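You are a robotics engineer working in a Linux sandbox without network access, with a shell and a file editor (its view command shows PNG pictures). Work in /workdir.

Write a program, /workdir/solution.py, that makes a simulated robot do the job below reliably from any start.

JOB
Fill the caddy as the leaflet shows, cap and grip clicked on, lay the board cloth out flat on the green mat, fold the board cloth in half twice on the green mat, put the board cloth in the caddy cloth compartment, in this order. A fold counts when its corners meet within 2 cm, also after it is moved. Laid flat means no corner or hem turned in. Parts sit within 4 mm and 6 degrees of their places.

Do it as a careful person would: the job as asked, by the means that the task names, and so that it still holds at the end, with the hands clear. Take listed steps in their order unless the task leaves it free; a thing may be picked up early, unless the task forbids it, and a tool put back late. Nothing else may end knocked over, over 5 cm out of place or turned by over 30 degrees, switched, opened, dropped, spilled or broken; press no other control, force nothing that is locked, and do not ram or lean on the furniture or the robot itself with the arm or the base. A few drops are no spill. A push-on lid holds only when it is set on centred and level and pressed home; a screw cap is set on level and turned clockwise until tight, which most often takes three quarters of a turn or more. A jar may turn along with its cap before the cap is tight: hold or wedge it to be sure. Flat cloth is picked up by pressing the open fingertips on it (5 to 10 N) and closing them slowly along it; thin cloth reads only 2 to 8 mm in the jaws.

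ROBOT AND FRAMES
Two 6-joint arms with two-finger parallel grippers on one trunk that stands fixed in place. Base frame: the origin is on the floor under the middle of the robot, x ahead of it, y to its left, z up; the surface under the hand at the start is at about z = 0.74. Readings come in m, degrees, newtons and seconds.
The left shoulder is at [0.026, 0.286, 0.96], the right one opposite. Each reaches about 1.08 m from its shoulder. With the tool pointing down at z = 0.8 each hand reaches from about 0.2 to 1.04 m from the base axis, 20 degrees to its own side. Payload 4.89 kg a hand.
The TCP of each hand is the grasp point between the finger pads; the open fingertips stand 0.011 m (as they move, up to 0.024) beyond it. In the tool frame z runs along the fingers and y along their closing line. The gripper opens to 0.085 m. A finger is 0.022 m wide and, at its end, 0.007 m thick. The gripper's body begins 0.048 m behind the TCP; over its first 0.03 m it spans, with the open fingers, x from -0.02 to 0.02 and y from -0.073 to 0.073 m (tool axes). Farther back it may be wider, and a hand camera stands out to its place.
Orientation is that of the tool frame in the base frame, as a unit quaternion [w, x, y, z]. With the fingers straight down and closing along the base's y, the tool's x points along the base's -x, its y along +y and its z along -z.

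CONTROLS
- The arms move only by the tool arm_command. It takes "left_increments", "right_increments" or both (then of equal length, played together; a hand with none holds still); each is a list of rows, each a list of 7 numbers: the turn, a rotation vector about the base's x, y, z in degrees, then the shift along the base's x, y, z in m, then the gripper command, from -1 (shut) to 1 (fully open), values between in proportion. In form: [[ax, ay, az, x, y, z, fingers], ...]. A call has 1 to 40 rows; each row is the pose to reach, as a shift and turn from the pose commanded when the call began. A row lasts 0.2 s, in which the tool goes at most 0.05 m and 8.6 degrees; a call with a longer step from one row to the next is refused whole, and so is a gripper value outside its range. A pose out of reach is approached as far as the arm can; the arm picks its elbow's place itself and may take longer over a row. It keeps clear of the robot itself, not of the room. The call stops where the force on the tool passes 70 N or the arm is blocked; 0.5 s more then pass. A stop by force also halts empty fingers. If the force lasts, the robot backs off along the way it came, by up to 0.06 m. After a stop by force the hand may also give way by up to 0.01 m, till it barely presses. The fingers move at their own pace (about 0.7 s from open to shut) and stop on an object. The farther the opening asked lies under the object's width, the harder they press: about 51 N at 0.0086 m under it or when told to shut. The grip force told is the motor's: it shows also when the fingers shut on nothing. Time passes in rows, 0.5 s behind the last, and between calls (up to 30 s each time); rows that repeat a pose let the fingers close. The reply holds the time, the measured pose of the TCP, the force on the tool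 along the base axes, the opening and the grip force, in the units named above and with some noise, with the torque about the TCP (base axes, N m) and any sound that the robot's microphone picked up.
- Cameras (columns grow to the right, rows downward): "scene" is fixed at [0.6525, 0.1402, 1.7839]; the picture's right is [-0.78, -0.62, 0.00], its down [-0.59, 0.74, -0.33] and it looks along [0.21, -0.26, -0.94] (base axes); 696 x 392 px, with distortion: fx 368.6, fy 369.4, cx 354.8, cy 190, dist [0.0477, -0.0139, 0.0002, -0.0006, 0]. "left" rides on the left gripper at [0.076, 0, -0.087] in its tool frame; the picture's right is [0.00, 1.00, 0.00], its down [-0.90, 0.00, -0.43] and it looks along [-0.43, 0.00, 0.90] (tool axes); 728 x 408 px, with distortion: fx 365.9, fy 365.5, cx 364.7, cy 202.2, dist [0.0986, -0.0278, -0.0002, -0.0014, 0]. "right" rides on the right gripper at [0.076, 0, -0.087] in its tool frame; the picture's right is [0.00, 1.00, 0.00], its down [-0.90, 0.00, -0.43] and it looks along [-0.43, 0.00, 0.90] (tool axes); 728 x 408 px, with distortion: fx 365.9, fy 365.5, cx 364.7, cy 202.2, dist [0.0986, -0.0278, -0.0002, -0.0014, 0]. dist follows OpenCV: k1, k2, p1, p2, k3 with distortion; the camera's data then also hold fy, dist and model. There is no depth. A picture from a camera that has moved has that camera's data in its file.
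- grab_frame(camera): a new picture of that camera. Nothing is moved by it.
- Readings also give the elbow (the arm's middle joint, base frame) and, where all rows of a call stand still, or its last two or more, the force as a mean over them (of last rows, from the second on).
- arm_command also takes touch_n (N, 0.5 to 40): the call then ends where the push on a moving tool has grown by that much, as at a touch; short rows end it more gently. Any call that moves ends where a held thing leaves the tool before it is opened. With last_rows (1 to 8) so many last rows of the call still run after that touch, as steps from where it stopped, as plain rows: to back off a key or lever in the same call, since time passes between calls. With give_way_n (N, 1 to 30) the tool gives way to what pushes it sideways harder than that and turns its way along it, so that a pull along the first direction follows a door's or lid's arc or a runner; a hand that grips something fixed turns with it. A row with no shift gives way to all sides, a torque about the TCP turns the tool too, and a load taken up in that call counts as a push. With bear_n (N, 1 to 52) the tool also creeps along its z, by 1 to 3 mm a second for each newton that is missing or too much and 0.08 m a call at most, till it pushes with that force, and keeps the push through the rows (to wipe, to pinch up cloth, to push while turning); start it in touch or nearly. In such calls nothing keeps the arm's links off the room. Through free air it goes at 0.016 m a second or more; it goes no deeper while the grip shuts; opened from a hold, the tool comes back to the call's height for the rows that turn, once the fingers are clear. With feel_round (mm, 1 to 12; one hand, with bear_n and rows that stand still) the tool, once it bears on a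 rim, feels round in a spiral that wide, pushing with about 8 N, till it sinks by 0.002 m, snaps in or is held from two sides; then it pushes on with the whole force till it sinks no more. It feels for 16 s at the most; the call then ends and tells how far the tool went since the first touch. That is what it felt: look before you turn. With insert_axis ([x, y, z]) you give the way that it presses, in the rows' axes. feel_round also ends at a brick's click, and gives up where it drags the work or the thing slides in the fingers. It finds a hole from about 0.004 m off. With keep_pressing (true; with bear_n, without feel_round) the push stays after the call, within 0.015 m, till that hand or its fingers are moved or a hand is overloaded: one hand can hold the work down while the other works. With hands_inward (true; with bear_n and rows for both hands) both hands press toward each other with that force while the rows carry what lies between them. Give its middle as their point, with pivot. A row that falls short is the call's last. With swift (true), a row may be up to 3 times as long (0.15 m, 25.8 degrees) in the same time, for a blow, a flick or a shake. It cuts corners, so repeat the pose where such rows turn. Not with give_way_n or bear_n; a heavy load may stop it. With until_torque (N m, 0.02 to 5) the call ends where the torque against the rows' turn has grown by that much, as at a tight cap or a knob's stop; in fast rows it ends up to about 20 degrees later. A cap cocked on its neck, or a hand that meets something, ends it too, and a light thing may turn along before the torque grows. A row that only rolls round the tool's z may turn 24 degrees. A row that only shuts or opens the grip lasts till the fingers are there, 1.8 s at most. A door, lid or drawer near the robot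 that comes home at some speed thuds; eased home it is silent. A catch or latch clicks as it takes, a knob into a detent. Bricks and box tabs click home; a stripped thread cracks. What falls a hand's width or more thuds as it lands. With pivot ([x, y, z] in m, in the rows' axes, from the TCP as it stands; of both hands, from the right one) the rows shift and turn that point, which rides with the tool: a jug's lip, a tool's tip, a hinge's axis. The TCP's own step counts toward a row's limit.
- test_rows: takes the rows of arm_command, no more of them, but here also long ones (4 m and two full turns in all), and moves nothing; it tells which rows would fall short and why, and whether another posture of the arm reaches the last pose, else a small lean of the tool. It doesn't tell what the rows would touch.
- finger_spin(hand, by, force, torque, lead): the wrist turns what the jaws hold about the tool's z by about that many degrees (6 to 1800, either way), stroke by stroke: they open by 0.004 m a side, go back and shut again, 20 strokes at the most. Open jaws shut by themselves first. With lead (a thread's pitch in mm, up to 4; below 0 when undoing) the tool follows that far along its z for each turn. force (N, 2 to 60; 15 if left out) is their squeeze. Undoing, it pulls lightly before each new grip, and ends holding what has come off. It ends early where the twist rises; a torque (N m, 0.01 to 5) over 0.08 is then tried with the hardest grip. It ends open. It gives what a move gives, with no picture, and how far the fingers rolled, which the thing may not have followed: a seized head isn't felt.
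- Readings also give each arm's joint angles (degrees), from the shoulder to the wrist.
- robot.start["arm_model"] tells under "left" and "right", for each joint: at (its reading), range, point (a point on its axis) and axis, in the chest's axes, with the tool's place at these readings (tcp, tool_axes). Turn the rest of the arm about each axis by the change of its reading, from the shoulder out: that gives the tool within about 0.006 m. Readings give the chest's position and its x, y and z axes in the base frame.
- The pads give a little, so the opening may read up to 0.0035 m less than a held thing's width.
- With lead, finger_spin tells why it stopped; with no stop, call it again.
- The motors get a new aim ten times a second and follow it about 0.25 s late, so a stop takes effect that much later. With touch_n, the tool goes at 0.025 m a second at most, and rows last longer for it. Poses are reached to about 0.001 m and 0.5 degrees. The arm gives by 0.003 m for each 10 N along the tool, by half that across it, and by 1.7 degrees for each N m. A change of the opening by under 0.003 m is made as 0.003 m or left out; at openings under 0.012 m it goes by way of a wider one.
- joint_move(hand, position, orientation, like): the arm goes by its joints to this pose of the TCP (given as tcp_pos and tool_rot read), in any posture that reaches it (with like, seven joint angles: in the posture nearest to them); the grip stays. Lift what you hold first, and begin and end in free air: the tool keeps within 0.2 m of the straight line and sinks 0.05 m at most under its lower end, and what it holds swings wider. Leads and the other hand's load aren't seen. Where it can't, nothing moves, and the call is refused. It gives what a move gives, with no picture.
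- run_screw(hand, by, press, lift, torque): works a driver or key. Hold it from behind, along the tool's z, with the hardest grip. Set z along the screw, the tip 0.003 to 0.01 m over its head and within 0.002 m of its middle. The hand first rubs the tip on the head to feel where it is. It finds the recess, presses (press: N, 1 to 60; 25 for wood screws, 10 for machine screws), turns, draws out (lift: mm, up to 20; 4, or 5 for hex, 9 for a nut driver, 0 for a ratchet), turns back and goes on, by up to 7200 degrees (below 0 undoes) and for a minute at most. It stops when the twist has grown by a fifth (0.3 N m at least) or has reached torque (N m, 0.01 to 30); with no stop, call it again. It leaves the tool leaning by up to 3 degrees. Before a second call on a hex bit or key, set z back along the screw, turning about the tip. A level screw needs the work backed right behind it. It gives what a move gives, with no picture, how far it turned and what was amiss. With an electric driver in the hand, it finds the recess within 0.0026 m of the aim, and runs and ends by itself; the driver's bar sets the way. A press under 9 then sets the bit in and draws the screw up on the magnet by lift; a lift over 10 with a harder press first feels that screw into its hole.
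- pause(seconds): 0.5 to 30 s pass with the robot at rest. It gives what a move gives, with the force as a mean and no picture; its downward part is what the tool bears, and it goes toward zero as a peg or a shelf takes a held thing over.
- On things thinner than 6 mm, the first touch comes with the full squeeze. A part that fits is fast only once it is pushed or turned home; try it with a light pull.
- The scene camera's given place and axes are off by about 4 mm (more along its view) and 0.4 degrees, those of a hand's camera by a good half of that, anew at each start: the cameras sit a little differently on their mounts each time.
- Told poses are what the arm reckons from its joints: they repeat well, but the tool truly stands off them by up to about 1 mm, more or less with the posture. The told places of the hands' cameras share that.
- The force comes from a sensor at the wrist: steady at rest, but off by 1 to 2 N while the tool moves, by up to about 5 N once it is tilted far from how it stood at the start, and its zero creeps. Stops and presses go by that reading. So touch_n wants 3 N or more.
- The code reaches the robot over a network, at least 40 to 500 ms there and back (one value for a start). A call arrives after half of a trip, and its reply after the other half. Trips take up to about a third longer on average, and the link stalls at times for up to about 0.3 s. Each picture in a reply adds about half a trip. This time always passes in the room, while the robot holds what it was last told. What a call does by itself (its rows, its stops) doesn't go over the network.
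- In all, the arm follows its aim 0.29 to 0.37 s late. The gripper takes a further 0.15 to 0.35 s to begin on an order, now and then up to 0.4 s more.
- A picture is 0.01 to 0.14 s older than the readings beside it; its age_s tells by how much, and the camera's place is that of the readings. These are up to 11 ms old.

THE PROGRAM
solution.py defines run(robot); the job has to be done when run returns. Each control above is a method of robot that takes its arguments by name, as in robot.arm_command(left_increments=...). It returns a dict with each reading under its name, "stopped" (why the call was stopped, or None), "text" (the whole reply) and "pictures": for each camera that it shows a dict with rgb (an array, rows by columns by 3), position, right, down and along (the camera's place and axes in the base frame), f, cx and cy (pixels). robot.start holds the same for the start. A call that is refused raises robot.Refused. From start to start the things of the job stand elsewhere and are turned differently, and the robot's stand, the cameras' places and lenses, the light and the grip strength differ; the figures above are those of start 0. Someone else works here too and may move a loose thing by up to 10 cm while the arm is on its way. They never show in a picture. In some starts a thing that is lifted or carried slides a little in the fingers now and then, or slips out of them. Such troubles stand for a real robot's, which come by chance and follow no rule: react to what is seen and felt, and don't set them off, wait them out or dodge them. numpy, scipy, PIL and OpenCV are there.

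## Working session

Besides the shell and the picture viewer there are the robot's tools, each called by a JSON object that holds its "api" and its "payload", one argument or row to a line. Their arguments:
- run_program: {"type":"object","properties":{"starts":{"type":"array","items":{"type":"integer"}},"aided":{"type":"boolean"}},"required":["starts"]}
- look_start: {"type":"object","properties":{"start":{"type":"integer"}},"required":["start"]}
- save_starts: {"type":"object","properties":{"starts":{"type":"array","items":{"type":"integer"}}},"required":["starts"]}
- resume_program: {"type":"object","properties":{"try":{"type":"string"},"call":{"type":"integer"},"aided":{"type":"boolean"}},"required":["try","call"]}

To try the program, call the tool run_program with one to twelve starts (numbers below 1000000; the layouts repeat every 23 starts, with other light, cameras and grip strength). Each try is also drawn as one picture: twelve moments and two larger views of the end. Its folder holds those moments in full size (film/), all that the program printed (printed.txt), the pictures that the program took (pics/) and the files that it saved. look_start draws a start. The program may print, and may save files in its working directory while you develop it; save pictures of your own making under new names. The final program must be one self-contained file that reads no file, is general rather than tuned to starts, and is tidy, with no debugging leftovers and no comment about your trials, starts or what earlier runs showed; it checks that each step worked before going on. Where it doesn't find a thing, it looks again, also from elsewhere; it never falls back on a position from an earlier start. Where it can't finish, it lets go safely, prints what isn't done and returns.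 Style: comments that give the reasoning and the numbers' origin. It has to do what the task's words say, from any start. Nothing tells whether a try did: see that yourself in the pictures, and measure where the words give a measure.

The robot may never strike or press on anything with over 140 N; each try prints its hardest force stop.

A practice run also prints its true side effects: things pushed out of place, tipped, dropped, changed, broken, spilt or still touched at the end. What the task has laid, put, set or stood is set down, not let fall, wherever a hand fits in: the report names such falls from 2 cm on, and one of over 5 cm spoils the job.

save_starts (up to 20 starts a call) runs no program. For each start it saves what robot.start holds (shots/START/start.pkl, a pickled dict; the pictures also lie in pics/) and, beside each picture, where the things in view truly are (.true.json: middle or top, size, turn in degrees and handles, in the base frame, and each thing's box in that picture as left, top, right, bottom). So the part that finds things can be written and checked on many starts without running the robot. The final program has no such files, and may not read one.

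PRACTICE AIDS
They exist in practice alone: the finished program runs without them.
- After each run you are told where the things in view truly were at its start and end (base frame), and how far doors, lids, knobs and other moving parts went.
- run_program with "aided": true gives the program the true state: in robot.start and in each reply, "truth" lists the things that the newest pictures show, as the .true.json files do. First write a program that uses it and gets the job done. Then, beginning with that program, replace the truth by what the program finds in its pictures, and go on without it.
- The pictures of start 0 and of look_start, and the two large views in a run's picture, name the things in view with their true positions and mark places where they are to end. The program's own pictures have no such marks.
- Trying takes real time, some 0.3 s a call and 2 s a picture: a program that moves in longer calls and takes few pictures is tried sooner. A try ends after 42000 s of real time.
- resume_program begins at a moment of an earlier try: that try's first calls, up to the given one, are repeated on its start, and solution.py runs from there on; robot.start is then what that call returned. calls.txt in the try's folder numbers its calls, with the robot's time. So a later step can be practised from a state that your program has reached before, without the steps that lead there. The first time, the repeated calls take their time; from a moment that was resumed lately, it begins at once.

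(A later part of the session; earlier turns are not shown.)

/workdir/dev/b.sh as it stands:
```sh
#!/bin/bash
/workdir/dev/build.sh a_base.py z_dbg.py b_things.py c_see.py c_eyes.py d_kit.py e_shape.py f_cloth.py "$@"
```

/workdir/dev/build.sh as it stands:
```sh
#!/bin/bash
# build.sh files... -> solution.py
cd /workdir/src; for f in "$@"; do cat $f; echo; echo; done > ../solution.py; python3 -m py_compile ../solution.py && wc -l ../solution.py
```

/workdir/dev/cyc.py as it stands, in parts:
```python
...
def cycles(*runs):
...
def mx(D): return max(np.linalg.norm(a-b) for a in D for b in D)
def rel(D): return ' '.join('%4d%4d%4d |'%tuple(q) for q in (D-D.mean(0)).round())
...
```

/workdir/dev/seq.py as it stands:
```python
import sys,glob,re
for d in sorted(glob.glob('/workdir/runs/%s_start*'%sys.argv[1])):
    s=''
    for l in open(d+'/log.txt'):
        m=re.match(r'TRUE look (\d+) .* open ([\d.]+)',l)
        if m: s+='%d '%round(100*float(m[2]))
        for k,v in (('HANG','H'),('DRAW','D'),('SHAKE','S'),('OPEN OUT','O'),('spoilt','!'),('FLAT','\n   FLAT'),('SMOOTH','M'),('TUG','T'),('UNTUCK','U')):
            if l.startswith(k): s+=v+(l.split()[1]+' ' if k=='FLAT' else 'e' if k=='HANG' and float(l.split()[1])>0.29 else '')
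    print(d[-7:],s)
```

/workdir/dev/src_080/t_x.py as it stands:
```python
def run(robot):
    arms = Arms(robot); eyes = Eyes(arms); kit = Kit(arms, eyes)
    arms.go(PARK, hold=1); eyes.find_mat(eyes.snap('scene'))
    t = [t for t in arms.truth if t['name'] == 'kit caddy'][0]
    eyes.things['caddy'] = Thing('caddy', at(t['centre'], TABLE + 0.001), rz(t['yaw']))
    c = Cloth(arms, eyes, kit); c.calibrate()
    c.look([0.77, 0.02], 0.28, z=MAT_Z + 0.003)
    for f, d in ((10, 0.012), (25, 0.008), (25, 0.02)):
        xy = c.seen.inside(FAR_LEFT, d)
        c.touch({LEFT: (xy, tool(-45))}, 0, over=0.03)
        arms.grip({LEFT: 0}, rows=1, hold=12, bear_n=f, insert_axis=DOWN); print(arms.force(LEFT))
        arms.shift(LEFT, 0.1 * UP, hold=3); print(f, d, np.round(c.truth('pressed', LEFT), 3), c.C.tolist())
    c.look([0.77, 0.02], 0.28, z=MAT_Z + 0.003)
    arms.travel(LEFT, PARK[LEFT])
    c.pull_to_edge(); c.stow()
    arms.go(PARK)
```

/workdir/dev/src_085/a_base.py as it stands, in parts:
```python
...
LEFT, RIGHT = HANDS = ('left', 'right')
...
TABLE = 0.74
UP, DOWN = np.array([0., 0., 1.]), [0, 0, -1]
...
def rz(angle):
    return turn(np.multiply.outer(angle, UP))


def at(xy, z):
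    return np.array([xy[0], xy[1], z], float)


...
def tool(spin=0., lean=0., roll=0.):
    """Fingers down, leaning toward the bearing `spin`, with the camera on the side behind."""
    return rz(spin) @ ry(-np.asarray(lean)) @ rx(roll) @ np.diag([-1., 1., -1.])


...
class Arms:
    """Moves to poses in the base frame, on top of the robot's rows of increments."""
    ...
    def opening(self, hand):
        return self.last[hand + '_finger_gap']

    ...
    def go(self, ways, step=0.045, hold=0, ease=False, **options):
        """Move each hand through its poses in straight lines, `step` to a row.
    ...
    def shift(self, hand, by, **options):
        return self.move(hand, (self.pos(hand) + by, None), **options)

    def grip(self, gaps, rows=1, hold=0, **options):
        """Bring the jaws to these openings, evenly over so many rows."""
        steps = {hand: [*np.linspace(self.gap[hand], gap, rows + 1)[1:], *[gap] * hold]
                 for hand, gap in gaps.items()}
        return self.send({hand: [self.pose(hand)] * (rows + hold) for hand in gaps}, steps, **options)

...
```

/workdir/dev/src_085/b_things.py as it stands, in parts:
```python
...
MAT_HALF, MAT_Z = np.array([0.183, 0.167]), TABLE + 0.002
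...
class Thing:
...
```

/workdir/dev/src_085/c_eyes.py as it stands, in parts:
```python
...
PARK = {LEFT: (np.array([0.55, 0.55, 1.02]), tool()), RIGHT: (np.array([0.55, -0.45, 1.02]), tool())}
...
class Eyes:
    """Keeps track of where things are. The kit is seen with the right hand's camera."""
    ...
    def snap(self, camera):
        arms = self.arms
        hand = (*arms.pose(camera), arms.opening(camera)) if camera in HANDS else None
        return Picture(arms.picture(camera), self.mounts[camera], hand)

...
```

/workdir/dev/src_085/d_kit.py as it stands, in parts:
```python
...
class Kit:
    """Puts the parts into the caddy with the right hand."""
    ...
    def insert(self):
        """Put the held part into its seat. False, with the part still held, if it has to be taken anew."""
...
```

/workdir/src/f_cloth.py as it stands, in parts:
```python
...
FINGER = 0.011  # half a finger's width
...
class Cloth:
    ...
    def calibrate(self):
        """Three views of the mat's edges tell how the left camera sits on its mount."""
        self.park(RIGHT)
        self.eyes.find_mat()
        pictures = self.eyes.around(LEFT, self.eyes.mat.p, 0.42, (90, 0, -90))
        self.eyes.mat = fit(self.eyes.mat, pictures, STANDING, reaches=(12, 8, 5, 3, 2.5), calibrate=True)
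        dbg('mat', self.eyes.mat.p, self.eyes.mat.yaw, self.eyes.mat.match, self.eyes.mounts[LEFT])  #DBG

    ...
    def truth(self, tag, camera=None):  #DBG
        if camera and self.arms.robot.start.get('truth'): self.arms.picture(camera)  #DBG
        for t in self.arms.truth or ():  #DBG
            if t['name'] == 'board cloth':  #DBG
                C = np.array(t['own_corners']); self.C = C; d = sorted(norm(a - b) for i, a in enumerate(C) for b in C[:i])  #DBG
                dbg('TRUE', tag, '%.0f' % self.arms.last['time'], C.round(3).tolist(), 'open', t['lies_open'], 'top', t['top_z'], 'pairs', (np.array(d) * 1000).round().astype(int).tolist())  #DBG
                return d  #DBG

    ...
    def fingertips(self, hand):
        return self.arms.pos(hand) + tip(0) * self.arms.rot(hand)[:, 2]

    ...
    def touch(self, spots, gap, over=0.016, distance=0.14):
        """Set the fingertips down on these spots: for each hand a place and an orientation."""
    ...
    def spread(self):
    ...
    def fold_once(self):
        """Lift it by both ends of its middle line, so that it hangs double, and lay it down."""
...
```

View /workdir/dev/a.png

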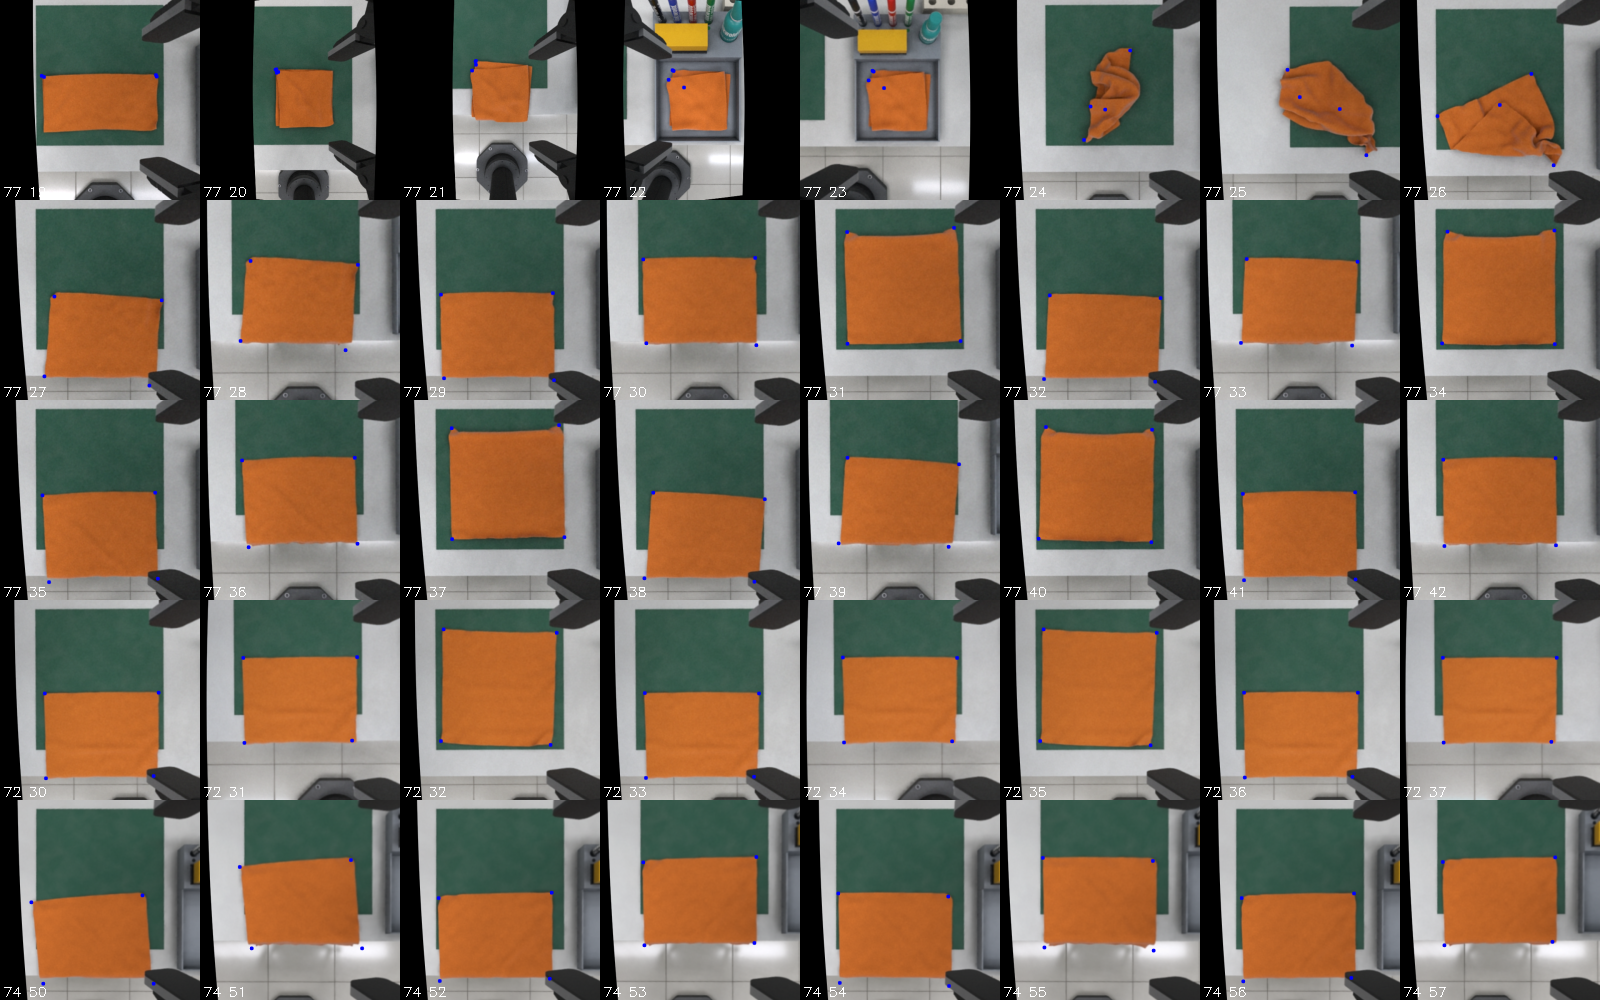

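```bash
cd /workdir; cat > dev/x.py <<'EOF'
import cv2,glob,numpy as np
def T(r,k): return cv2.imread(sorted(glob.glob('/workdir/runs/086_start%d/t[0-9]*.png'%r))[k])
def crop(im):
    m=(im[...,2].astype(int)-im[...,0]>90)&(im[...,1]<150); ys,xs=np.nonzero(cv2.erode(np.uint8(m),np.ones((5,5))))
    y0=max(ys.min()-25,0); x0=max(int((xs.min()+xs.max())/2)-175,0)
    c=np.zeros((350,350,3),np.uint8); s=im[y0:y0+350,x0:x0+350]; c[:s.shape[0],:s.shape[1]]=s
    g=c[...,2].astype(float); med=np.median(im[...,2][m]); g=np.clip((g/med-0.7)*600,0,255)
    return cv2.resize(np.uint8(g),(500,500),interpolation=cv2.INTER_CUBIC)
ims=[crop(T(*a)) for a in [(77,30),(77,31),(77,34),(74,57),(72,35),(82,40)]]
cv2.imwrite('/workdir/dev/a.png',np.vstack([np.hstack(ims[:3]),np.hstack(ims[3:])]))
EOF
python3 dev/x.py; grep -A3 -B3 "^DRAW" runs/086_start77/log.txt | grep -v "pic v" | sed -n 1,40p | cut -c1-170; grep "TRUE ironed" runs/086_start77/log.txt | head -6 | cut -c1-150
```

```text
TRUE look 530 [[0.572, -0.084, 0.667], [0.568, 0.207, 0.668], [0.8, 0.209, 0.743], [0.795, -0.078, 0.753]] open 0.7700 top 0.7540 pairs [239, 244, 287, 291, 374, 379]
  seen area 0.0634 quad [[0.578, -0.085], [0.579, 0.204], [0.798, 0.207], [0.798, -0.082]] sides [290 220 289 219] missing [2 1 2 5]
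DRAW
TRUE drawn 544 [[0.662, -0.088, 0.743], [0.664, 0.207, 0.743], [0.963, 0.205, 0.744], [0.957, -0.081, 0.754]] open 0.9900 top 0.7540 pairs [286, 295, 295, 299, 411, 420]
--
TRUE look 1019 [[0.796, -0.093, 0.743], [0.566, -0.088, 0.667], [0.576, 0.203, 0.667], [0.796, 0.193, 0.754]] open 0.7700 top 0.7540 pairs [237, 242, 286, 291, 373, 377]
  seen area 0.0628 quad [[0.581, -0.088], [0.579, 0.201], [0.8, 0.191], [0.798, -0.093]] sides [289 222 285 216] missing [1 2 4 5]
DRAW
TRUE drawn 1033 [[0.961, -0.086, 0.743], [0.665, -0.086, 0.743], [0.665, 0.21, 0.743], [0.958, 0.2, 0.758]] open 1.0000 top 0.7580 pairs [286, 294, 296, 296, 410, 419]
--
TRUE look 1531 [[0.794, 0.211, 0.751], [0.576, 0.203, 0.672], [0.571, -0.083, 0.668], [0.798, -0.08, 0.743]] open 0.7800 top 0.7510 pairs [232, 239, 286, 291, 367, 378]
  seen area 0.0639 quad [[0.581, -0.082], [0.576, 0.208], [0.798, 0.213], [0.798, -0.08]] sides [290 222 293 217] missing [2 3 5 4]
DRAW
TRUE drawn 1545 [[0.956, 0.187, 0.757], [0.663, 0.196, 0.743], [0.669, -0.098, 0.743], [0.963, -0.075, 0.75]] open 0.9500 top 0.7570 pairs [262, 293, 294, 295, 404, 405]
--
TRUE look 1616 [[0.574, 0.203, 0.668], [0.792, 0.188, 0.753], [0.785, -0.1, 0.745], [0.567, -0.086, 0.655]] open 0.7800 top 0.7530 pairs [234, 236, 288, 289, 368, 377]
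  seen area 0.0628 quad [[0.577, -0.09], [0.573, 0.201], [0.797, 0.192], [0.787, -0.1]] sides [291 224 291 210] missing [4 5 6 4]
DRAW
TRUE drawn 1630 [[0.667, 0.208, 0.743], [0.96, 0.19, 0.763], [0.96, -0.072, 0.756], [0.665, -0.085, 0.745]] open 0.9600 top 0.7630 pairs [262, 293, 294, 295, 404, 405]
--
TRUE look 1700 [[0.792, 0.207, 0.749], [0.566, 0.19, 0.668], [0.575, -0.093, 0.67], [0.799, -0.086, 0.743]] open 0.7800 top 0.7490 pairs [236, 241, 283, 293, 369, 379]
  seen area 0.0635 quad [[0.582, -0.091], [0.575, 0.196], [0.794, 0.207], [0.802, -0.084]] sides [286 219 291 221] missing [1 3 4 5]
DRAW
TRUE drawn 1714 [[0.955, 0.197, 0.753], [0.66, 0.196, 0.743], [0.664, -0.097, 0.743], [0.959, -0.074, 0.754]] open 0.9600 top 0.7550 pairs [271, 293, 295, 296, 403, 414]
--
TRUE look 1788 [[0.576, 0.202, 0.675], [0.799, 0.179, 0.752], [0.782, -0.111, 0.743], [0.567, -0.084, 0.654]] open 0.7800 top 0.7520 pairs [234, 237, 287, 291, 364, 381]
  seen area 0.0633 quad [[0.577, -0.093], [0.575, 0.197], [0.803, 0.184], [0.784, -0.11]] sides [290 228 294 207] missing [4 3 6 4]
DRAW
TRUE drawn 1802 [[0.671, 0.211, 0.743], [0.962, 0.189, 0.758], [0.957, -0.07, 0.756], [0.664, -0.082, 0.744]] open 0.9500 top 0.7580 pairs [259, 292, 293, 293, 401, 403]
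--
TRUE look 1872 [[0.796, 0.206, 0.748], [0.571, 0.203, 0.671], [0.573, -0.087, 0.669], [0.8, -0.086, 0.743]] open 0.7900 top 0.7500 pairs [238, 239, 290, 292, 376, 377]
  seen area 0.0646 quad [[0.579, -0.088], [0.577, 0.204], [0.799, 0.206], [0.802, -0.085]] sides [291 221 292 223] missing [3 3 4 5]
DRAW
TRUE drawn 1886 [[0.958, 0.19, 0.752], [0.665, 0.201, 0.743], [0.665, -0.092, 0.743], [0.96, -0.075, 0.757]] open 0.9600 top 0.7570 pairs [265, 293, 293, 296, 404, 407]
--
TRUE look 1948 [[0.575, 0.203, 0.67], [0.793, 0.209, 0.743], [0.798, -0.086, 0.743], [0.564, -0.084, 0.669]] open 0.8000 top 0.7480 pairs [230, 245, 287, 295, 372, 379]
  seen area 0.0642 quad [[0.578, -0.086], [0.575, 0.203], [0.794, 0.208], [0.8, -0.085]] sides [290 219 293 222] missing [3 2 4 5]
DRAW
TRUE drawn 1962 [[0.67, 0.211, 0.743], [0.962, 0.191, 0.757], [0.959, -0.071, 0.756], [0.665, -0.081, 0.745]] open 0.9400 top 0.7570 pairs [262, 292, 293, 294, 403, 404]
--
TRUE ironed 547 [[0.662, -0.088, 0.743], [0.665, 0.207, 0.743], [0.963, 0.205, 0.742], [0.959, -0.089, 0.742]] open 0.9900 top 0.7480 pairs [294, 295,
TRUE ironed 1036 [[0.961, -0.087, 0.742], [0.665, -0.086, 0.743], [0.665, 0.21, 0.743], [0.964, 0.202, 0.742]] open 1.0000 top 0.7520 pairs [289, 296,
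TRUE ironed 1548 [[0.958, 0.196, 0.742], [0.666, 0.194, 0.743], [0.673, -0.1, 0.743], [0.968, -0.083, 0.742]] open 0.9600 top 0.7580 pairs [279, 292, 
TRUE ironed 1633 [[0.667, 0.208, 0.743], [0.961, 0.196, 0.742], [0.962, -0.084, 0.742], [0.665, -0.085, 0.745]] open 0.9500 top 0.7570 pairs [280, 293
TRUE ironed 1717 [[0.967, 0.183, 0.748], [0.678, 0.182, 0.743], [0.683, -0.11, 0.743], [0.978, -0.094, 0.751]] open 0.9500 top 0.7610 pairs [277, 289,
TRUE ironed 1805 [[0.679, 0.217, 0.743], [0.972, 0.198, 0.743], [0.963, -0.077, 0.744], [0.67, -0.076, 0.744]] open 0.9600 top 0.7550 pairs [275, 293,
```

View /workdir/dev/a.png

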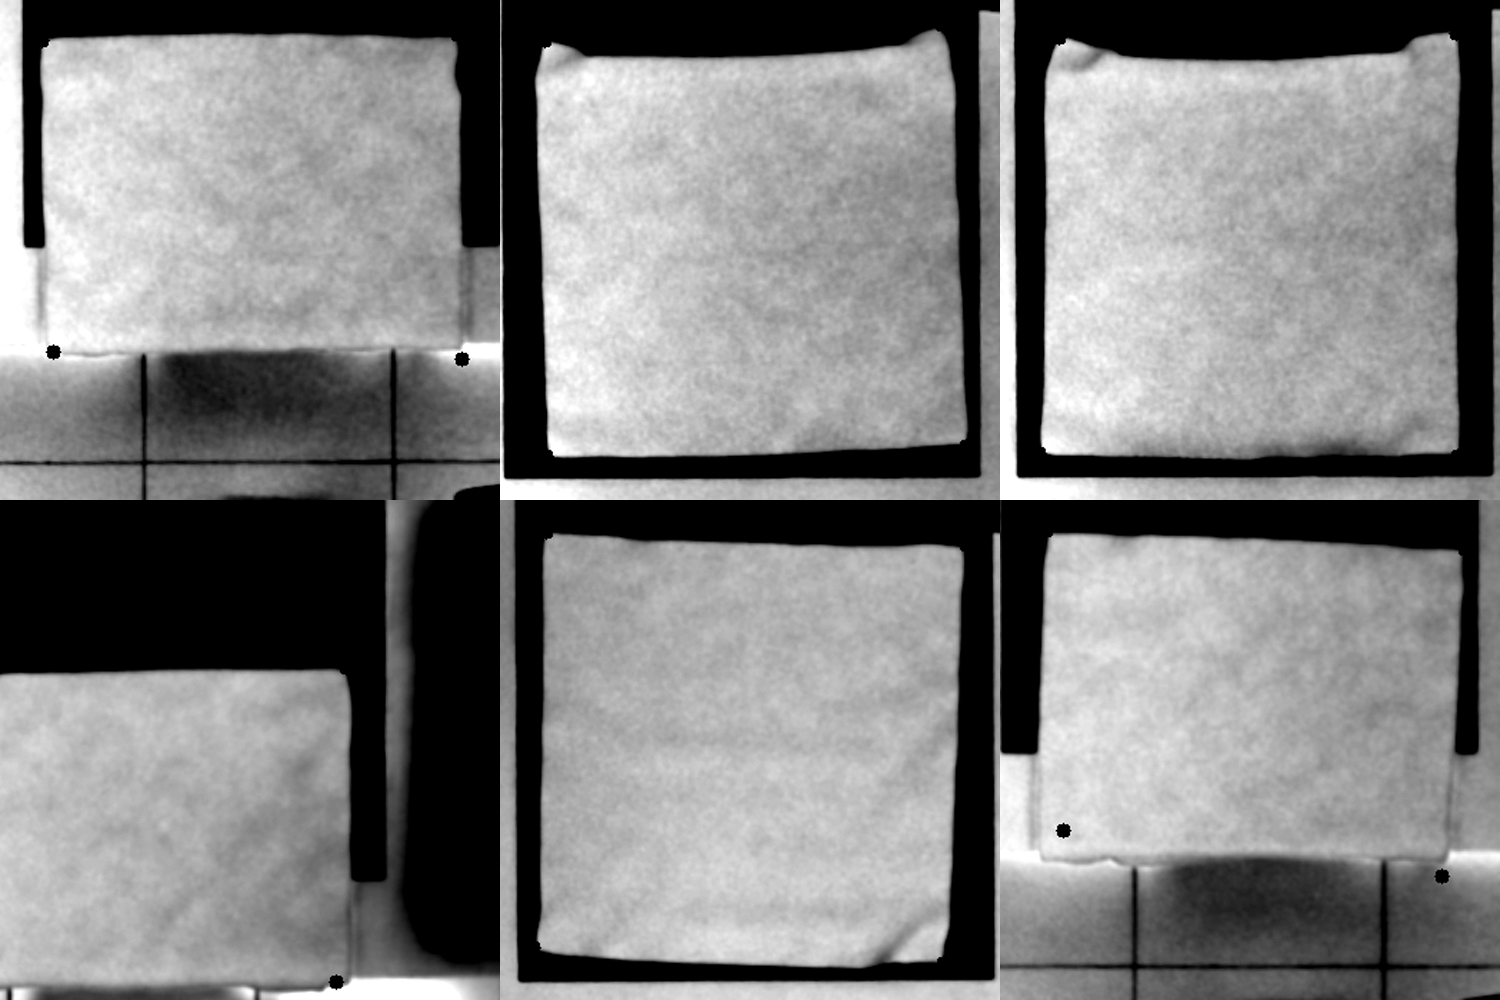

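```bash
cd /workdir; for v in 076 080; do grep -A16 "def draw_onto_mat" dev/src_$v/f_cloth.py | grep -v '"""' | grep -E "inside|orientation|bear_n"; done; for r in 076 077 079 080 085; do echo $r; python3 dev/seq.py $r | grep -o "D[0-9]*" | sort | uniq -c | tr '\n' ' '; echo; done; python3 dev/seq.py 085 | cut -c1-250 | grep -v "FLAT.* H7. 7. D100 $"
```

```text
            start, end = seen.inside(corner, 0.022), np.array([0.942, self.y - SIDE[hand] * (seen.sides[2] / 2 - 0.021)])
            R = self.orientation(hand, [start, end + [FINGER, 0]], SIDE[hand] * np.array([15, 0]), range(30, 46, 3), 0)
                step=0.008, hold=2, bear_n=4, insert_axis=DOWN)
            start, end = seen.inside(corner, 0.022), np.array([0.942, self.y - SIDE[hand] * (seen.sides[2] / 2 - 0.021)])
            R = self.orientation(hand, [start, end + [FINGER, 0]], SIDE[hand] * np.array([15, 0]), range(30, 46, 3), 0)
                step=0.008, hold=2, bear_n=4, insert_axis=DOWN)
076
      7 D100       1 D93       1 D94       1 D96       1 D97       2 D98       4 D99 
077
      7 D100       1 D97       1 D98       1 D99 
079
     16 D100       1 D96       2 D98 
080
     11 D100       1 D90       1 D91       2 D95       1 D96       1 D97       2 D98       4 D99 
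085
     40 D100       3 D94       3 D95       4 D96       1 D98       8 D99 
start46 20 O47 H!48 48 H69 H77 77 D99 
   FLAT1066 51 51 H80 80 D100 
   FLAT1190 51 50 H80 80 D100 
   FLAT1468 51 
start47 20 O30 S34 S36 He41 H48 H68 68 H77 77 H74 74 D99 
   FLAT1411 52 48 H78 78 
start49 26 O62 H68 H77 77 D100 100 
   FLAT608 51 31 31 31 S44 H73 H53 53 H77 77 H79 79 D95 95 H78 78 H80 80 D99 99 
   FLAT1166 51 49 H79 79 D95 95 H78 78 D94 H79 79 H79 79 
start50 20 O40 H50 H62 H76 76 H77 77 D99 99 
   FLAT848 51 26 27 25 27 
start51 22 O64 H72 H81 81 H77 77 D100 
   FLAT931 51 27 27 27 28 28 28 S26 S31 S32 He37 37 37 He46 46 46 H72 
start52 20 O62 S47 H57 H77 77 D100 
   FLAT550 50 50 H77 77 D98 98 H77 77 D100 H79 79 D99 99 H79 79 D96 H78 78 D100 100 H78 78 D96 H!30 S28 S37 He53 53 H76 76 D94 94 H73 73 H80 80 D95 95 
start55 30 O73 H83 H!82 H!82 H!81 H78 78 D100 
   FLAT1421 52 27 27 27 27 
start57 23 O60 H67 H!68 H76 76 H77 77 D99 
   FLAT1378 51 50 H78 78 
start58 21 O65 H80 H79 79 D100 
   FLAT1390 52 50 H78 78 
start60 28 O!74 74 H67 67 H76 76 D100 
   FLAT1268 52 51 H76 76 D96 96 H81 81 D100 
start61 20 O44 H60 H75 75 H77 77 D100 
   FLAT656 52 51 H77 77 D99 99 
   FLAT976 52 49 H77 77 D100 100 
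   FLAT1136 51 26 26 24 27 27 S18 S27 
start64 19 O19 !20 S32 S35 He46 46 H52 H74 H75 75 H77 77 H78 78 H78 78 H78 78 H77 77 H77 77 H77 77 D99 H78 78 H78 78 D100 100 H78 78 H78 78 D100 100 H78 78 H77 77 D100 
   FLAT1486 51 50 
```

```bash
cd /workdir; cat > dev/x.py <<'EOF'
import sys; sys.path.insert(0,'/workdir/dev')
from cyc import *
C=cycles('086')
for c in sorted([c for c in C if 'FOLD2' in c],key=lambda c:float(c['P']['close'])):
    f,p,D=c['fold1'],c['pinched'],c['FOLD2']
    print(c['id'][4:],'%4d'%c['t'],'%6s'%c['P']['close'],'%2d'%c['strips'][-1],'f1 %3d %3d'%(f[0,0]-f[1,0],f[3,0]-f[2,0]),'pin %3d %3d'%(p[0,0]-p[1,0],p[3,0]-p[2,0]),'F2 %3d %3d'%(D[0,1]-D[1,1],D[3,1]-D[2,1]),rel(D),round(mx(D)))
print()
for c in sorted([c for c in C if 'scooped' in c],key=lambda c:(c['P']['mode'],int(c['P']['tilt']))):
    P=c['P']; d=lambda k:'%4d%4d%4d'%tuple((c[k][[0,2,3],0]-c[k][1,0])-(c['FOLD2'][[0,2,3],0]-c['FOLD2'][1,0])) if k in c else ' '*12
    print(c['id'][4:],'%4d'%c['t'],'%4s t%2s in%5s a%5s f%s d%6s %s'%tuple(P.get(k,'-') for k in ('mode','tilt','inside','ahead','force','drift','lay')),d('scooped'),'|',d('pulled'),'|',d('edge'),'|',d('STOWED'),c['g_scooped'],c.get('g_faces',''),*c['notes'])
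EOF
python3 dev/x.py
```

```text
74  692 -0.004  9 f1   2  -4 pin  -2  -7 F2 -14 -11   -2  -6  -2 |   -4   8  -2 |    4   5   0 |    2  -6   4 | 16
77  557 -0.004 11 f1  -3   2 pin  -6  -5 F2 -14 -22    0 -12  -4 |    2   2  -4 |    1  16  -3 |   -3  -6  11 | 28
77 1046 -0.004 10 f1  -3  -4 pin  -6  -5 F2  -1  -7   -5   0  -4 |    4   1  -2 |    3   3   2 |   -3  -4   4 | 10
79 3023 -0.004 14 f1  23   1 pin  22 -10 F2 -11 -19   -3  -9  -1 |    0   2  -3 |    3  13  -2 |    1  -6   7 | 23
80 1190 -0.004  8 f1   4  -1 pin  -6  -8 F2 -16  -3    1 -10  -5 |    3   6  -5 |    0   4   1 |   -3   1   8 | 17
80 2416 -0.004 10 f1  -1   0 pin  -2  -1 F2   7   0   -4   3  -2 |    3  -4  -2 |    2   1   0 |   -1   1   4 | 10
81  524 -0.004  8 f1  -4   4 pin -10  -5 F2 -15 -13   -1 -11  -2 |    0   4  -2 |    0  10  -1 |    2  -3   6 | 21
81 1824 -0.004 12 f1  -3   2 pin  -6  -7 F2 -13 -15   -2 -10  -2 |    2   3  -2 |    3  11   2 |   -2  -4   4 | 22
71  826     0.  9 f1  -2   0 pin  -9  -4 F2  -3  -2   -2 -12  -1 |   -4  -9   0 |    4  12  -1 |    2  10   1 | 25
72 1019     0.  8 f1   4  -1 pin  -6  -6 F2  -6  -6    1 -11  -3 |    4  -5  -3 |   -1  11  -2 |   -3   5   7 | 22
74 1231     0. 16 f1  -2   0 pin -12  -3 F2 -28   0  -15 -20  -6 |    6   8  -2 |    6   6   2 |    3   6   7 | 35
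78 1322     0. 12 f1  -4   3 pin  -7  -7 F2  -7 -14   -4  -5  -4 |    0   2  -4 |    2   9   1 |    2  -5   7 | 16
79  957     0. 10 f1  -2   2 pin  -9   2 F2  -1 -13   -3   6  -4 |    3   6  -1 |   -1   0   4 |    1 -12   0 | 19
80 1747     0. 10 f1  -2   1 pin  -5  -8 F2  -2 -13   -4  -1  -2 |   -1   1  -1 |    3   6   0 |    3  -7   3 | 13
80 3048     0.  7 f1   7  -3 pin  -5 -12 F2 -15  -3    0  -8  -7 |    2   8  -4 |    1   2   4 |   -2  -2   6 | 15
72  558  0.005  8 f1  -1  -1 pin  -8  -4 F2  -4  -1   -4  -1  -3 |    4   3  -1 |    0  -1   0 |    0  -2   4 | 8
78 2632  0.005 16 f1   9  -1 pin   3  -4 F2   1 -18  -11   7  -6 |    2   6  -7 |    3   2   5 |    6 -16   7 | 31
79  588  0.005  7 f1   0   3 pin  -4  -4 F2  -8 -35   -2   1  -4 |   -2   9  -2 |    6  12   0 |   -2 -23   6 | 36
80  546  0.005  8 f1  -2   1 pin  -7  -9 F2   3 -16   -6   1  -2 |    1  -2  -2 |    1   8   0 |    4  -8   2 | 16
81 1318  0.005 12 f1  -1   1 pin  -6  -5 F2   0 -12   -5   2  -8 |    0   2  -6 |    6   4   1 |    0  -8  13 | 24
81 2303  0.005 12 f1  -1   0 pin  -8  -7 F2   0  -7   -4   2  -8 |    1   2  -2 |    4   2   0 |    0  -5   9 | 19
81 3130  0.005 10 f1   5   1 pin  -2  -3 F2   2   5  -10   4   0 |    6   2  -2 |    6  -5   0 |   -3   0   3 | 18
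76  552   0.01  8 f1  -1   0 pin  -9  -5 F2  -7  -5   -2  -8  -2 |    4   0  -1 |    0   6   0 |   -3   2   4 | 14
76 3184   0.01 10 f1   0   0 pin  -7  -4 F2 -14  -8   -1  -6  -5 |    3   8  -1 |    1   4   2 |   -3  -4   4 | 15
82  573   0.01  9 f1  -2   4 pin  -7  -6 F2   0  -6   -3   0  -4 |    1   0  -3 |    1   3  -1 |    1  -3   7 | 12
89 1137   0.01 10 f1   1  10 pin  -4  11 F2  -6   7   -2   1  -7 |    0   7  -5 |    0  -7   7 |    2   0   6 | 18
89 1891   0.01  7 f1   3  -2 pin  -5  -7 F2 -12  -8   -3  -4  -3 |    2   8  -1 |    1   2   1 |    0  -6   4 | 15

74  692  one t 0 in 0.02 a0.004 f8 d     - -    0   0  -3 |              |              |              [0.8]  LOST
76  552  one t 0 in0.026 a   0. f4 d-0.012 -    0   0  -8 |   -2   2 -25 |   -2   3 -25 |              [1.6] [0.0, 3.2] LOST
76 3184  one t 0 in 0.02 a   0. f8 d     - -    0   0  -4 |              |              |              [1.3]  LOST
80 2416  one t 0 in0.026 a   0. f8 d-0.003 B   -1   0  -1 |    1   0  -1 |    1   0   0 |  -12  -1  -1 [4.9] [4.0, 3.6]
81 1824  one t 0 in0.026 a   0. f4 d-0.012 C   -1  -1   0 |    0  -1  -1 |    0  -1   0 |   -9  -1   0 [2.7] [3.9, 3.6]
72  558  one t 4 in0.026 a0.004 f4 d-0.012 C   -1   1  -7 |    3   0 -21 |    3   1 -18 |   -2   4 -18 [4.5] [5.3, 4.5]
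74 1231  one t 4 in0.026 a0.004 f4 d-0.012 B   -4   1  -8 |    0   1 -14 |   -1   1 -13 |  -21   1 -10 [5.1] [4.0, 3.2]
77  557  one t 4 in 0.02 a0.004 f4 d-0.012 B    1   2  -7 |    0   3 -15 |   -1   2 -11 |   -8   3  -5 [1.9] [4.1, 3.2]
79  957  one t 4 in0.026 a0.004 f4 d-0.003 C   -2   4   1 |    3   2  -2 |    3   3  -1 |  -10   0  -6 [6.5] [4.3, 4.1]
80  546  one t 4 in0.026 a   0. f4 d-0.003 C    0   0  -1 |    0   0  -3 |    0   0  -2 |   -3   0  -4 [3.2] [4.3, 3.2]
80 1190  one t 4 in0.026 a   0. f8 d-0.003 B   -1   0  -8 |    0  -1 -14 |    1   0 -12 |   -1   2 -15 [5.6] [3.6, 3.2]
71  826  one t10 in 0.02 a   0. f8 d-0.003 B   -1  -6  -5 |    1 -18 -20 |    0 -19 -19 |  -72 -14 -27 [4.8] [10.4, 11.5]
72 1019  one t10 in 0.02 a0.004 f4 d-0.012 B    0   1   1 |    2   1   2 |    2   1   1 |  -13   1   0 [4.5] [4.7, 2.7]
77 1046  one t10 in 0.02 a0.004 f8 d-0.012 B    0   0 -16 |    0   1 -17 |   -1   0 -18 |  -34   3 -16 [1.9] [3.2, 2.7]
79 3023  one t10 in 0.02 a   0. f4 d-0.003 B    0   0  -2 |   -1  -2  -8 |   -1  -2  -7 |   -9  -6  -7 [2.4] [4.3, 1.9]
81 3130  one t10 in 0.02 a   0. f8 d-0.012 C   -1   0  -1 |    0  -2  -8 |    0  -2  -8 |   10  15  23 [2.1] [3.3, 2.4]
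89 1137  one t10 in0.026 a   0. f8 d-0.012 B   -1   2   1 |   -2  -3  -8 |   -2  -3  -8 |  -31  -6  -2 [3.6] [4.1, 2.9]
78 2632 wide t 0 in0.026 a   0. f4 d     - -   -1   3   1 |              |              |              [5.5, 0.0]  LOST
81  524 wide t 0 in 0.02 a   0. f8 d-0.012 B    0   0  -1 |    2   0  -2 |    1  -1  -2 |   -5  -2  -4 [4.5, 2.1] [4.5, 3.3]
82  573 wide t 0 in 0.02 a0.004 f4 d-0.003 B   -1   1   0 |    4   0  -2 |    4   0  -1 |  -11  -3  -5 [3.9, 3.9] [4.4, 3.2]
78 1322 wide t 4 in 0.02 a0.004 f4 d-0.003 B   -3   2  -1 |    4   0  -2 |    4   1  -1 |  -17  -1  -6 [4.4, 1.5] [4.7, 3.2]
80 3048 wide t 4 in 0.02 a   0. f8 d     - -    0  -2  -2 |              |              |              [0.0, 0.0]  LOST
89 1891 wide t 4 in0.026 a0.004 f8 d     - -   -5   0   0 |              |              |              [4.8, 0.0]  LOST
80 1747 wide t10 in0.026 a   0. f8 d-0.012 B   -3  -1  -5 |    2  -3  -7 |    2  -2  -6 |  -10  -3  -7 [6.8, 3.6] [4.3, 3.6]
81 1318 wide t10 in 0.02 a   0. f8 d-0.012 C    0  -1  -3 |    4  -3  -7 |    4  -3  -7 |   -2   1  -4 [4.8, 2.7] [4.5, 3.3]
81 2303 wide t10 in0.026 a0.004 f8 d-0.003 C   -2   3   1 |    6  -3  -5 |    5  -2  -3 |  -10   0   0 [6.3, 2.4] [4.5, 4.8]
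```

```bash
cd /workdir; grep -h "pinched \[('right'" runs/086_*/log.txt runs/080_*/log.txt | grep -o "0\.00[0-9]*)" | sort | uniq -c | tr '\n' ' '; echo; for k in $(seq 8 23); do echo "e$k: $(wc -l < dev/e$k.py) $(grep -E "^\s*for .* in " dev/e$k.py | grep -v "for h\b\|for t in\|for hand" | tail -3 | cut -c1-170 | tr -s ' ' | tr '\n' ';')"; done; cat src/t_x.py | cut -c1-200; cat src/t_drag.py | cut -c1-200
```

```text
      1 0.0016)      14 0.0019)      12 0.002)      11 0.0021)       1 0.0022)       3 0.0023)       4 0.0024)       2 0.0027)       1 0.0028)       5 0.0029)       1 0.0031)       4 0.0032)       2 0.0033)       2 0.0036)       1 0.0043)       1 0.0048)       1 0.0053)       1 0.0067)       1 0.007)       1 0.0078) 
e8: 47 
e9: 27 
e10: 19 
e11: 8 
e12: 23 
e13: 29 
e14: 40  for yy in (0.01,0.11,0.21):; for a,c in ((0,20),(0,33),(8,25),(8,33),(15,33),(15,38)):;
e15: 46 
e16: 21 
e17: 51 
e18: 52 
e19: 34 
e20: 28 
e21: 30 
e22: 32 
e23: 40  for k in range(5):;
def run(robot):
    arms = Arms(robot); eyes = Eyes(arms); kit = Kit(arms, eyes); c = Cloth(arms, eyes, kit)
    arms.gap = {LEFT: 0, RIGHT: 0}
    eyes.snap('scene'); t = [t for t in arms.truth if t['name'] == 'kit caddy'][0]
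    wall, y = t['centre'][0] + 0.047, t['centre'][1] - 0.005
    c.truth('x'); order = np.argsort(c.C[:, 0])
    def z(tag):
        c.truth(tag, 'scene'); D = c.C[order]
        print('%-6s' % tag, ' '.join('%4d%4d%4d|' % tuple(q) for q in ((D - [wall, y, 0.744]) * 1000).round()), 'max %d' % (1000 * max(norm(a - b) for a in D for b in D)))
    pair = Pair.abreast(0.118, 90, 11)
    go = lambda stops, step=0.015: arms.go(pair.ways([(wall + a, y, b, t) for a, b, t in stops]), step=step, hold=1)
    end = [(-0.13, 0.778, 30), (-0.155, 0.76, 35)]
    V = dict(A=[[(-0.04, 0.887, 28), (0.002, 0.887, 30), (-0.002, 0.868, 30)], [(-0.035, 0.85, 28)], [(-0.08, 0.82, 28), *end]],
             B=[[(-0.04, 0.965, 28), (0.012, 0.965, 30), (0.008, 0.925, 30)], [(-0.015, 0.885, 30)], [(-0.045, 0.84, 28)], [(-0.085, 0.805, 28), *end]],
             C=[[(-0.022, 0.9, 30), (-0.022, 0.878, 30)], [(-0.045, 0.858, 28)], [(-0.085, 0.82, 28), *end]],
             D=[[(0.005, 0.915, 30), (0, 0.895, 30)], [(-0.035, 0.855, 28)], [(-0.08, 0.815, 28), *end]])
    for k, v in enumerate('BDCABDC'):
        if k < 4:
            for j, part in enumerate(V[v]): go(part); z(v + str(j))
        else: go(sum(V[v], [])); z(v)
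        go([(-0.12, 0.82, 30), (-0.05, 0.92, 25)], 0.02)
    z('over')
def run(robot):
    arms = Arms(robot); eyes = Eyes(arms)
    C = true_cloth(arms, 'start'); x, y = 0.665, 0.022
    R = tool(0); arms.move(LEFT, ([0.7, 0.05, 0.9], R))
    for force, dx, by in ((6, 0.016, [0, -0.02, 0]), (15, 0.016, [0, 0.02, 0]), (3, 0.016, [0, -0.02, 0]), (30, 0.016, [0, 0.02, 0]), (6, 0.12, [0.02, 0, 0]), (15, 0.12, [-0.02, 0, 0])):
        drag(arms, {LEFT: [x + dx, y]}, {LEFT: R}, {LEFT: np.array(by)}, force, 0., 0.004)
        C0, C = C, true_cloth(arms, 'F %d' % force, LEFT); print(((C - C0) * 1000).round().tolist())
```

```bash
cd /workdir; sed -n '/^class Eyes/,$p' src/c_eyes.py | sed -n '1,60p;/def find_mat/,/def find_leaflet/p'; cat src/t_res.py
```

```text
class Eyes:
    """Keeps track of where things are. The kit is seen with the right hand's camera."""

    def __init__(self, arms):
        self.arms = arms
        self.mounts = {camera: np.zeros(6) for camera in (*HANDS, 'scene')}
        self.things = {}    # the caddy and the loose parts
        self.load = None    # what the right hand holds, in the tool's frame
        self.fixed = np.empty((0, 4))   # balls for the pens' rack and the leaflet
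        self.mat = self.dots = None

    def snap(self, camera):
        arms = self.arms
        hand = (*arms.pose(camera), arms.opening(camera)) if camera in HANDS else None
        return Picture(arms.picture(camera), self.mounts[camera], hand)

    def look(self, hand, target, spin, distance):
        self.arms.travel(hand, sight(hand, target, spin, distance))
        return self.snap(hand)

    def around(self, hand, target, distance, spins=(-70, 0, 70), aside=0.):
        """Pictures of a spot from several sides, beginning with the side that is nearest."""
        if posture(hand, *self.arms.pose(hand))[1] * posture(hand, *sight(hand, target, spins[-1], distance))[1] > 0:
            spins = spins[::-1]
        return [self.look(hand, target + at(aside * heading(spin), 0), spin, distance) for spin in spins]

    def everything(self, *skip):
        things = list(self.things.values())
        if 'caddy' in self.things:
            things += self.things['caddy'].carried()
        return [thing for thing in things if thing.name not in skip]

    def obstacles(self, *skip):
        return np.vstack([self.fixed, *(thing.balls() for thing in self.everything(*skip))])

    def fit(self, thing, pictures, freedom=STANDING, **options):
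        others = list(self.things.values()) if thing.name == 'caddy' else self.everything()
        if self.load and len(pictures) == 1:
            others.append(self.load.out_of(*self.arms.pose(RIGHT)))
        return fit(thing, pictures, freedom, others, **options)

    def on_mat(self, p, margin):
        return (abs((p - self.mat.p) @ self.mat.R)[..., :2] < MAT_HALF + margin).all(-1)

    # ---- searching

    def kit_plan(self):
        return Plan([TABLE_EDGE, self.mat.p[1] - 0.9], [1.22, self.mat.p[1] + 0.25], 0.003)

    def sweep(self):
        """Overlapping pictures of the table from the mat's middle to its right end."""
        return [self.look(RIGHT, np.array([0.87, self.mat.p[1] + y, TABLE]), spin, 0.39) for y, spin in
                [(-0.68, 90), (-0.5, 90), (-0.32, 90), (-0.14, 90), (-0.14, -90), (-0.42, -90)]]

    def search(self, name, pictures, plan, also=(), reaches=(10, 6, 3, 2.5)):
        """The pose that explains the pictures best, or None."""
        if name == 'caddy':
            contents = self.things[name].contents if name in self.things else ()
            guesses = [Thing(name, guess.p, guess.R, contents=contents) for guess in caddy_guesses(pictures, plan)]
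        else:
    def find_mat(self):
        plan = Plan([TABLE_EDGE, -0.6], [1.2, 0.8], 0.003)
        for y in (0.15, 0.4, -0.05):
            picture = self.look(LEFT, np.array([0.85, y, TABLE]), 0, 0.5)
            for patch in plan.patches(plan.votes([picture], 'mat', MAT_Z) > 0.5, 0.02, 0.01)[:1]:
                # The caddy may hide much of its right side, so the guess goes by the left and far edges.
                corner = np.percentile(patch, 99.5, axis=0)
                self.mat = fit(Thing('mat', at(corner - MAT_HALF, MAT_Z)), [picture], STANDING, reaches=(14, 8, 5, 3))
                dbg('first mat', self.mat.p, self.mat.yaw, self.mat.match, corner - MAT_HALF)  #DBG
                return
        raise Trouble('the mat is nowhere to be seen')

    def find_leaflet(self):
def run(robot):
    arms = Arms(robot); eyes = Eyes(arms); kit = Kit(arms, eyes)
    try:
        arms.go(PARK, hold=1); eyes.find_mat(eyes.snap('scene'))
        t = [t for t in arms.truth if t['name'] == 'kit caddy'][0]
        eyes.things['caddy'] = Thing('caddy', at(t['centre'], TABLE + 0.001), rz(t['yaw']))
        Cloth(arms, eyes, kit).put_away()
        print('DONE')
    except Trouble as e:
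        print('TROUBLE', e)
    arms.go(PARK)
```

```bash
cd /workdir; cat > src/t_lab.py <<'EOF'
def setup(robot, fresh):
    arms = Arms(robot); eyes = Eyes(arms); kit = Kit(arms, eyes); c = Cloth(arms, eyes, kit)
    if fresh: arms.go(PARK, hold=1)
    eyes.snap('scene'); T = {t['name']: t for t in arms.truth}
    m = T['green mat']; eyes.mat = Thing('mat', at(m.get('top', m.get('centre')), MAT_Z))
    eyes.things['caddy'] = Thing('caddy', at(T['kit caddy']['centre'], TABLE + 0.001), rz(T['kit caddy']['yaw']))
    return arms, eyes, kit, c
def corners(c, cam='scene'):
    c.truth('x', cam); return c.C[c.order] * 1000
def order_folded(c):
    c.truth('x', 'scene'); C = c.C; o = np.argsort(-C[:, 1]); a = o[:2][np.argsort(-C[o[:2], 2])]; b = o[2:][np.argsort(C[o[2:], 2])]
    c.order = [*a, *b]
def show(D): return ' '.join('%4d%4d%4d|' % tuple(q) for q in D.round())
EOF
cat > src/t_x.py <<'EOF'
def run(robot):
    arms, eyes, kit, c = setup(robot, True)
    c.calibrate(); c.spread()
    q = c.C - c.C.mean(0); c.order = [int(np.argmax(q[:, 0] * a + q[:, 1] * b)) for a, b in ((1, 1), (-1, 1), (-1, -1), (1, -1))]
    c.fold_once(); print('FOLDED', arms.last['time'], c.order, show(corners(c)))
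    for lean, force, gap in ((0, 8, .04), (0, 25, .04), (0, 45, .04), (20, 4, .04), (20, 12, .04), (33, 4, .04), (33, 10, .04), (45, 4, .04), (45, 10, .04), (33, 20, .04)):
        D0 = corners(c); hem = D0[:, :2].mean(0) / 1000
        R = tool(0, lean)
        c.touch({LEFT: (hem - [0.03 - (FINGER if lean else 0), 0], R)}, gap, distance=0.05)
        arms.grip({LEFT: 0}, rows=5, hold=2, bear_n=force, insert_axis=DOWN)
        g, z = arms.opening(LEFT), c.fingertips(LEFT)[2] - FINGER * np.sin(np.radians(lean))
        D1 = corners(c, LEFT)
        arms.grip({LEFT: gap}, rows=5, hold=2, bear_n=force, insert_axis=DOWN)
        arms.shift(LEFT, 0.03 * UP)
        print(lean, force, 'gap', g, 'z %.4f' % z, show(D1 - D0), ' after', show(corners(c) - D0))
EOF
dev/b.sh t_lab.py t_x.py; grep -n " 29[0-9].[0-9] s\| 3[0-3][0-9].[0-9] s" runs/086_start81/calls.txt | sed -n '1~4p' | head -20; grep -n "^mat\|first mat\|^DONE\|pic v.*left" runs/086_start81/log.txt | head
```

```text
2276 ../solution.py
179:179 291.1 s arm_command
183:183 300.1 s arm_command
187:187 314.6 s arm_command
191:191 320.7 s arm_command
195:195 328.8 s arm_command
199:199 335.3 s arm_command
1:  pic v001_left 4.3000
2:first mat [0.8341 0.0573 0.742 ] 0.2384 0.5671 [0.831 0.055]
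220:DONE filling the caddy 291
230:  pic v057_left 338.9000
231:first mat [0.834  0.0527 0.742 ] 0.1186 0.6207 [0.831 0.052]
232:  pic v058_left 343.5000
233:  pic v059_left 347.7000
234:  pic v060_left 351.8000
235:mat [0.8349 0.0588 0.742 ] 0.1921 0.9423 [ 0.0027  0.0015  0.0095 -0.179  -0.0528 -0.1461]
236:  pic v061_left 354.5000
```

{"api": "resume_program", "payload": {
  "try": "086_start81",
  "call": 199,
  "aided": true
}}

```text
start 81: the program ran to its end; ended at 826 s after 210 calls; force stops 0; side effects: none; picture: runs/087_start81/film.png
truly, at the start (base frame, m): kit caddy middle [0.853, -0.157, 0.76], turned 156.0 degrees; kit pen middle [0.945, -0.478, 0.812], turned -90.0 degrees; kit pen middle [0.945, -0.386, 0.812], turned -90.0 degrees; kit pen middle [0.945, -0.524, 0.812], turned -90.0 degrees; kit pen middle [0.945, -0.432, 0.812], turned -90.0 degrees; cleaner bottle middle [1.102, -0.404, 0.798], turned 13.0 degrees; eraser pad middle [0.718, -0.5, 0.751], turned -18.0 degrees; spray cap middle [0.838, -0.606, 0.755], turned 59.0 degrees; eraser grip middle [0.686, -0.398, 0.751], turned -14.0 degrees; board cloth middle [0.832, 0.259, 0.759], its own corners [[0.74, 0.218, 0.743], [0.835, 0.244, 0.741], [0.939, 0.362, 0.741], [0.846, 0.171, 0.755]], 21% lying open; green mat top [0.835, 0.058, 0.742], turned -90.0 degrees; caddy cloth compartment top [0.874, -0.11, 0.746], turned 156.0 degrees
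truly, at the end (base frame, m): kit caddy middle [0.755, -0.301, 0.758], turned -91.0 degrees; kit pen middle [0.89, -0.221, 0.812], turned 35.0 degrees; kit pen middle [0.89, -0.257, 0.812], turned 40.0 degrees; kit pen middle [0.889, -0.293, 0.812], turned 26.0 degrees; kit pen middle [0.888, -0.33, 0.812], turned 20.0 degrees; cleaner bottle middle [0.857, -0.377, 0.803], turned 136.0 degrees; eraser pad middle [0.837, -0.269, 0.782], turned 89.0 degrees; spray cap middle [0.857, -0.377, 0.851], turned -163.0 degrees; eraser grip middle [0.837, -0.269, 0.797], turned 89.0 degrees; board cloth middle [0.785, 0.063, 0.747], its own corners [[0.828, 0.208, 0.744], [0.868, 0.118, 0.743], [0.901, 0.002, 0.743], [0.839, -0.083, 0.744]], 48% lying open; green mat top [0.835, 0.058, 0.742], turned -90.0 degrees; caddy cloth compartment top [0.703, -0.301, 0.744], turned -91.0 degrees; leaflet middle [1.179, -0.097, 0.873], turned -95.0 degrees
FOLDED 657.6 [1, 0, 3, 2]  834 205 745|  828 210 744|  836 -88 744|  832 -91 744|
0 8 gap 0.0021 z 0.7430   12 -20  -2|    0   0   0|    0   0   1|   17  23  -1|  after    8 -12  -2|   -1   0   0|    0   0   1|   17  23  -1|
0 25 gap 0.0021 z 0.7428    7 -10   0|    1   0   0|   -1   0  -1|   21  23   0|  after    7 -10   0|    1   0   0|   -1   0  -1|   18  18   0|
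0 45 gap 0.0024 z 0.7427   13 -18   0|    0   0   0|    0   0   0|   12  16   0|  after   14 -19   0|   -1   0   0|    0   0   0|   12  16   0|
20 4 gap 0.0024 z 0.7430    5 -17   0|    0   0   0|    0   0   0|    6  23   7|  after    4 -19   0|    0   0   0|    0   0   0|    9  13   0|
20 12 gap 0.0057 z 0.7439    1   1   0|    0   0   0|    0   0   0|    2  15   1|  after    1   1   0|    0   0   0|    0   0   0|    4   9   0|
33 4 gap 0.006 z 0.7433    2  -9   0|    0   0   0|    0   0   0|   -1   5   1|  after    1  -3   0|    0   0   0|    0   0   0|    1   6   0|
33 10 gap 0.0075 z 0.7432    2  -3   0|    0   0   0|    1   1   0|    4   8   0|  after    2  -2   0|    1   0   0|    1   1   0|    3   7   0|
45 4 gap 0.0075 z 0.7436    1 -16   0|    1  -2   0|    0   0   0|    3   8  12|  after    1  -7   0|    1  -2   0|    0   0   0|    2   3   0|
45 10 gap 0.0081 z 0.7424    1   0   0|   -1   0   0|    3   4   0|    3   1   3|  after    1   8   0|   -1   0   0|    3   4   0|    2  -1   0|
33 20 gap 0.0081 z 0.7427   -6 -23   0|    0   0   0|    0   0   0|    1   3   0|  after   -5 -24   0|    0   0   0|    0   0   0|    1  -1   0|
```

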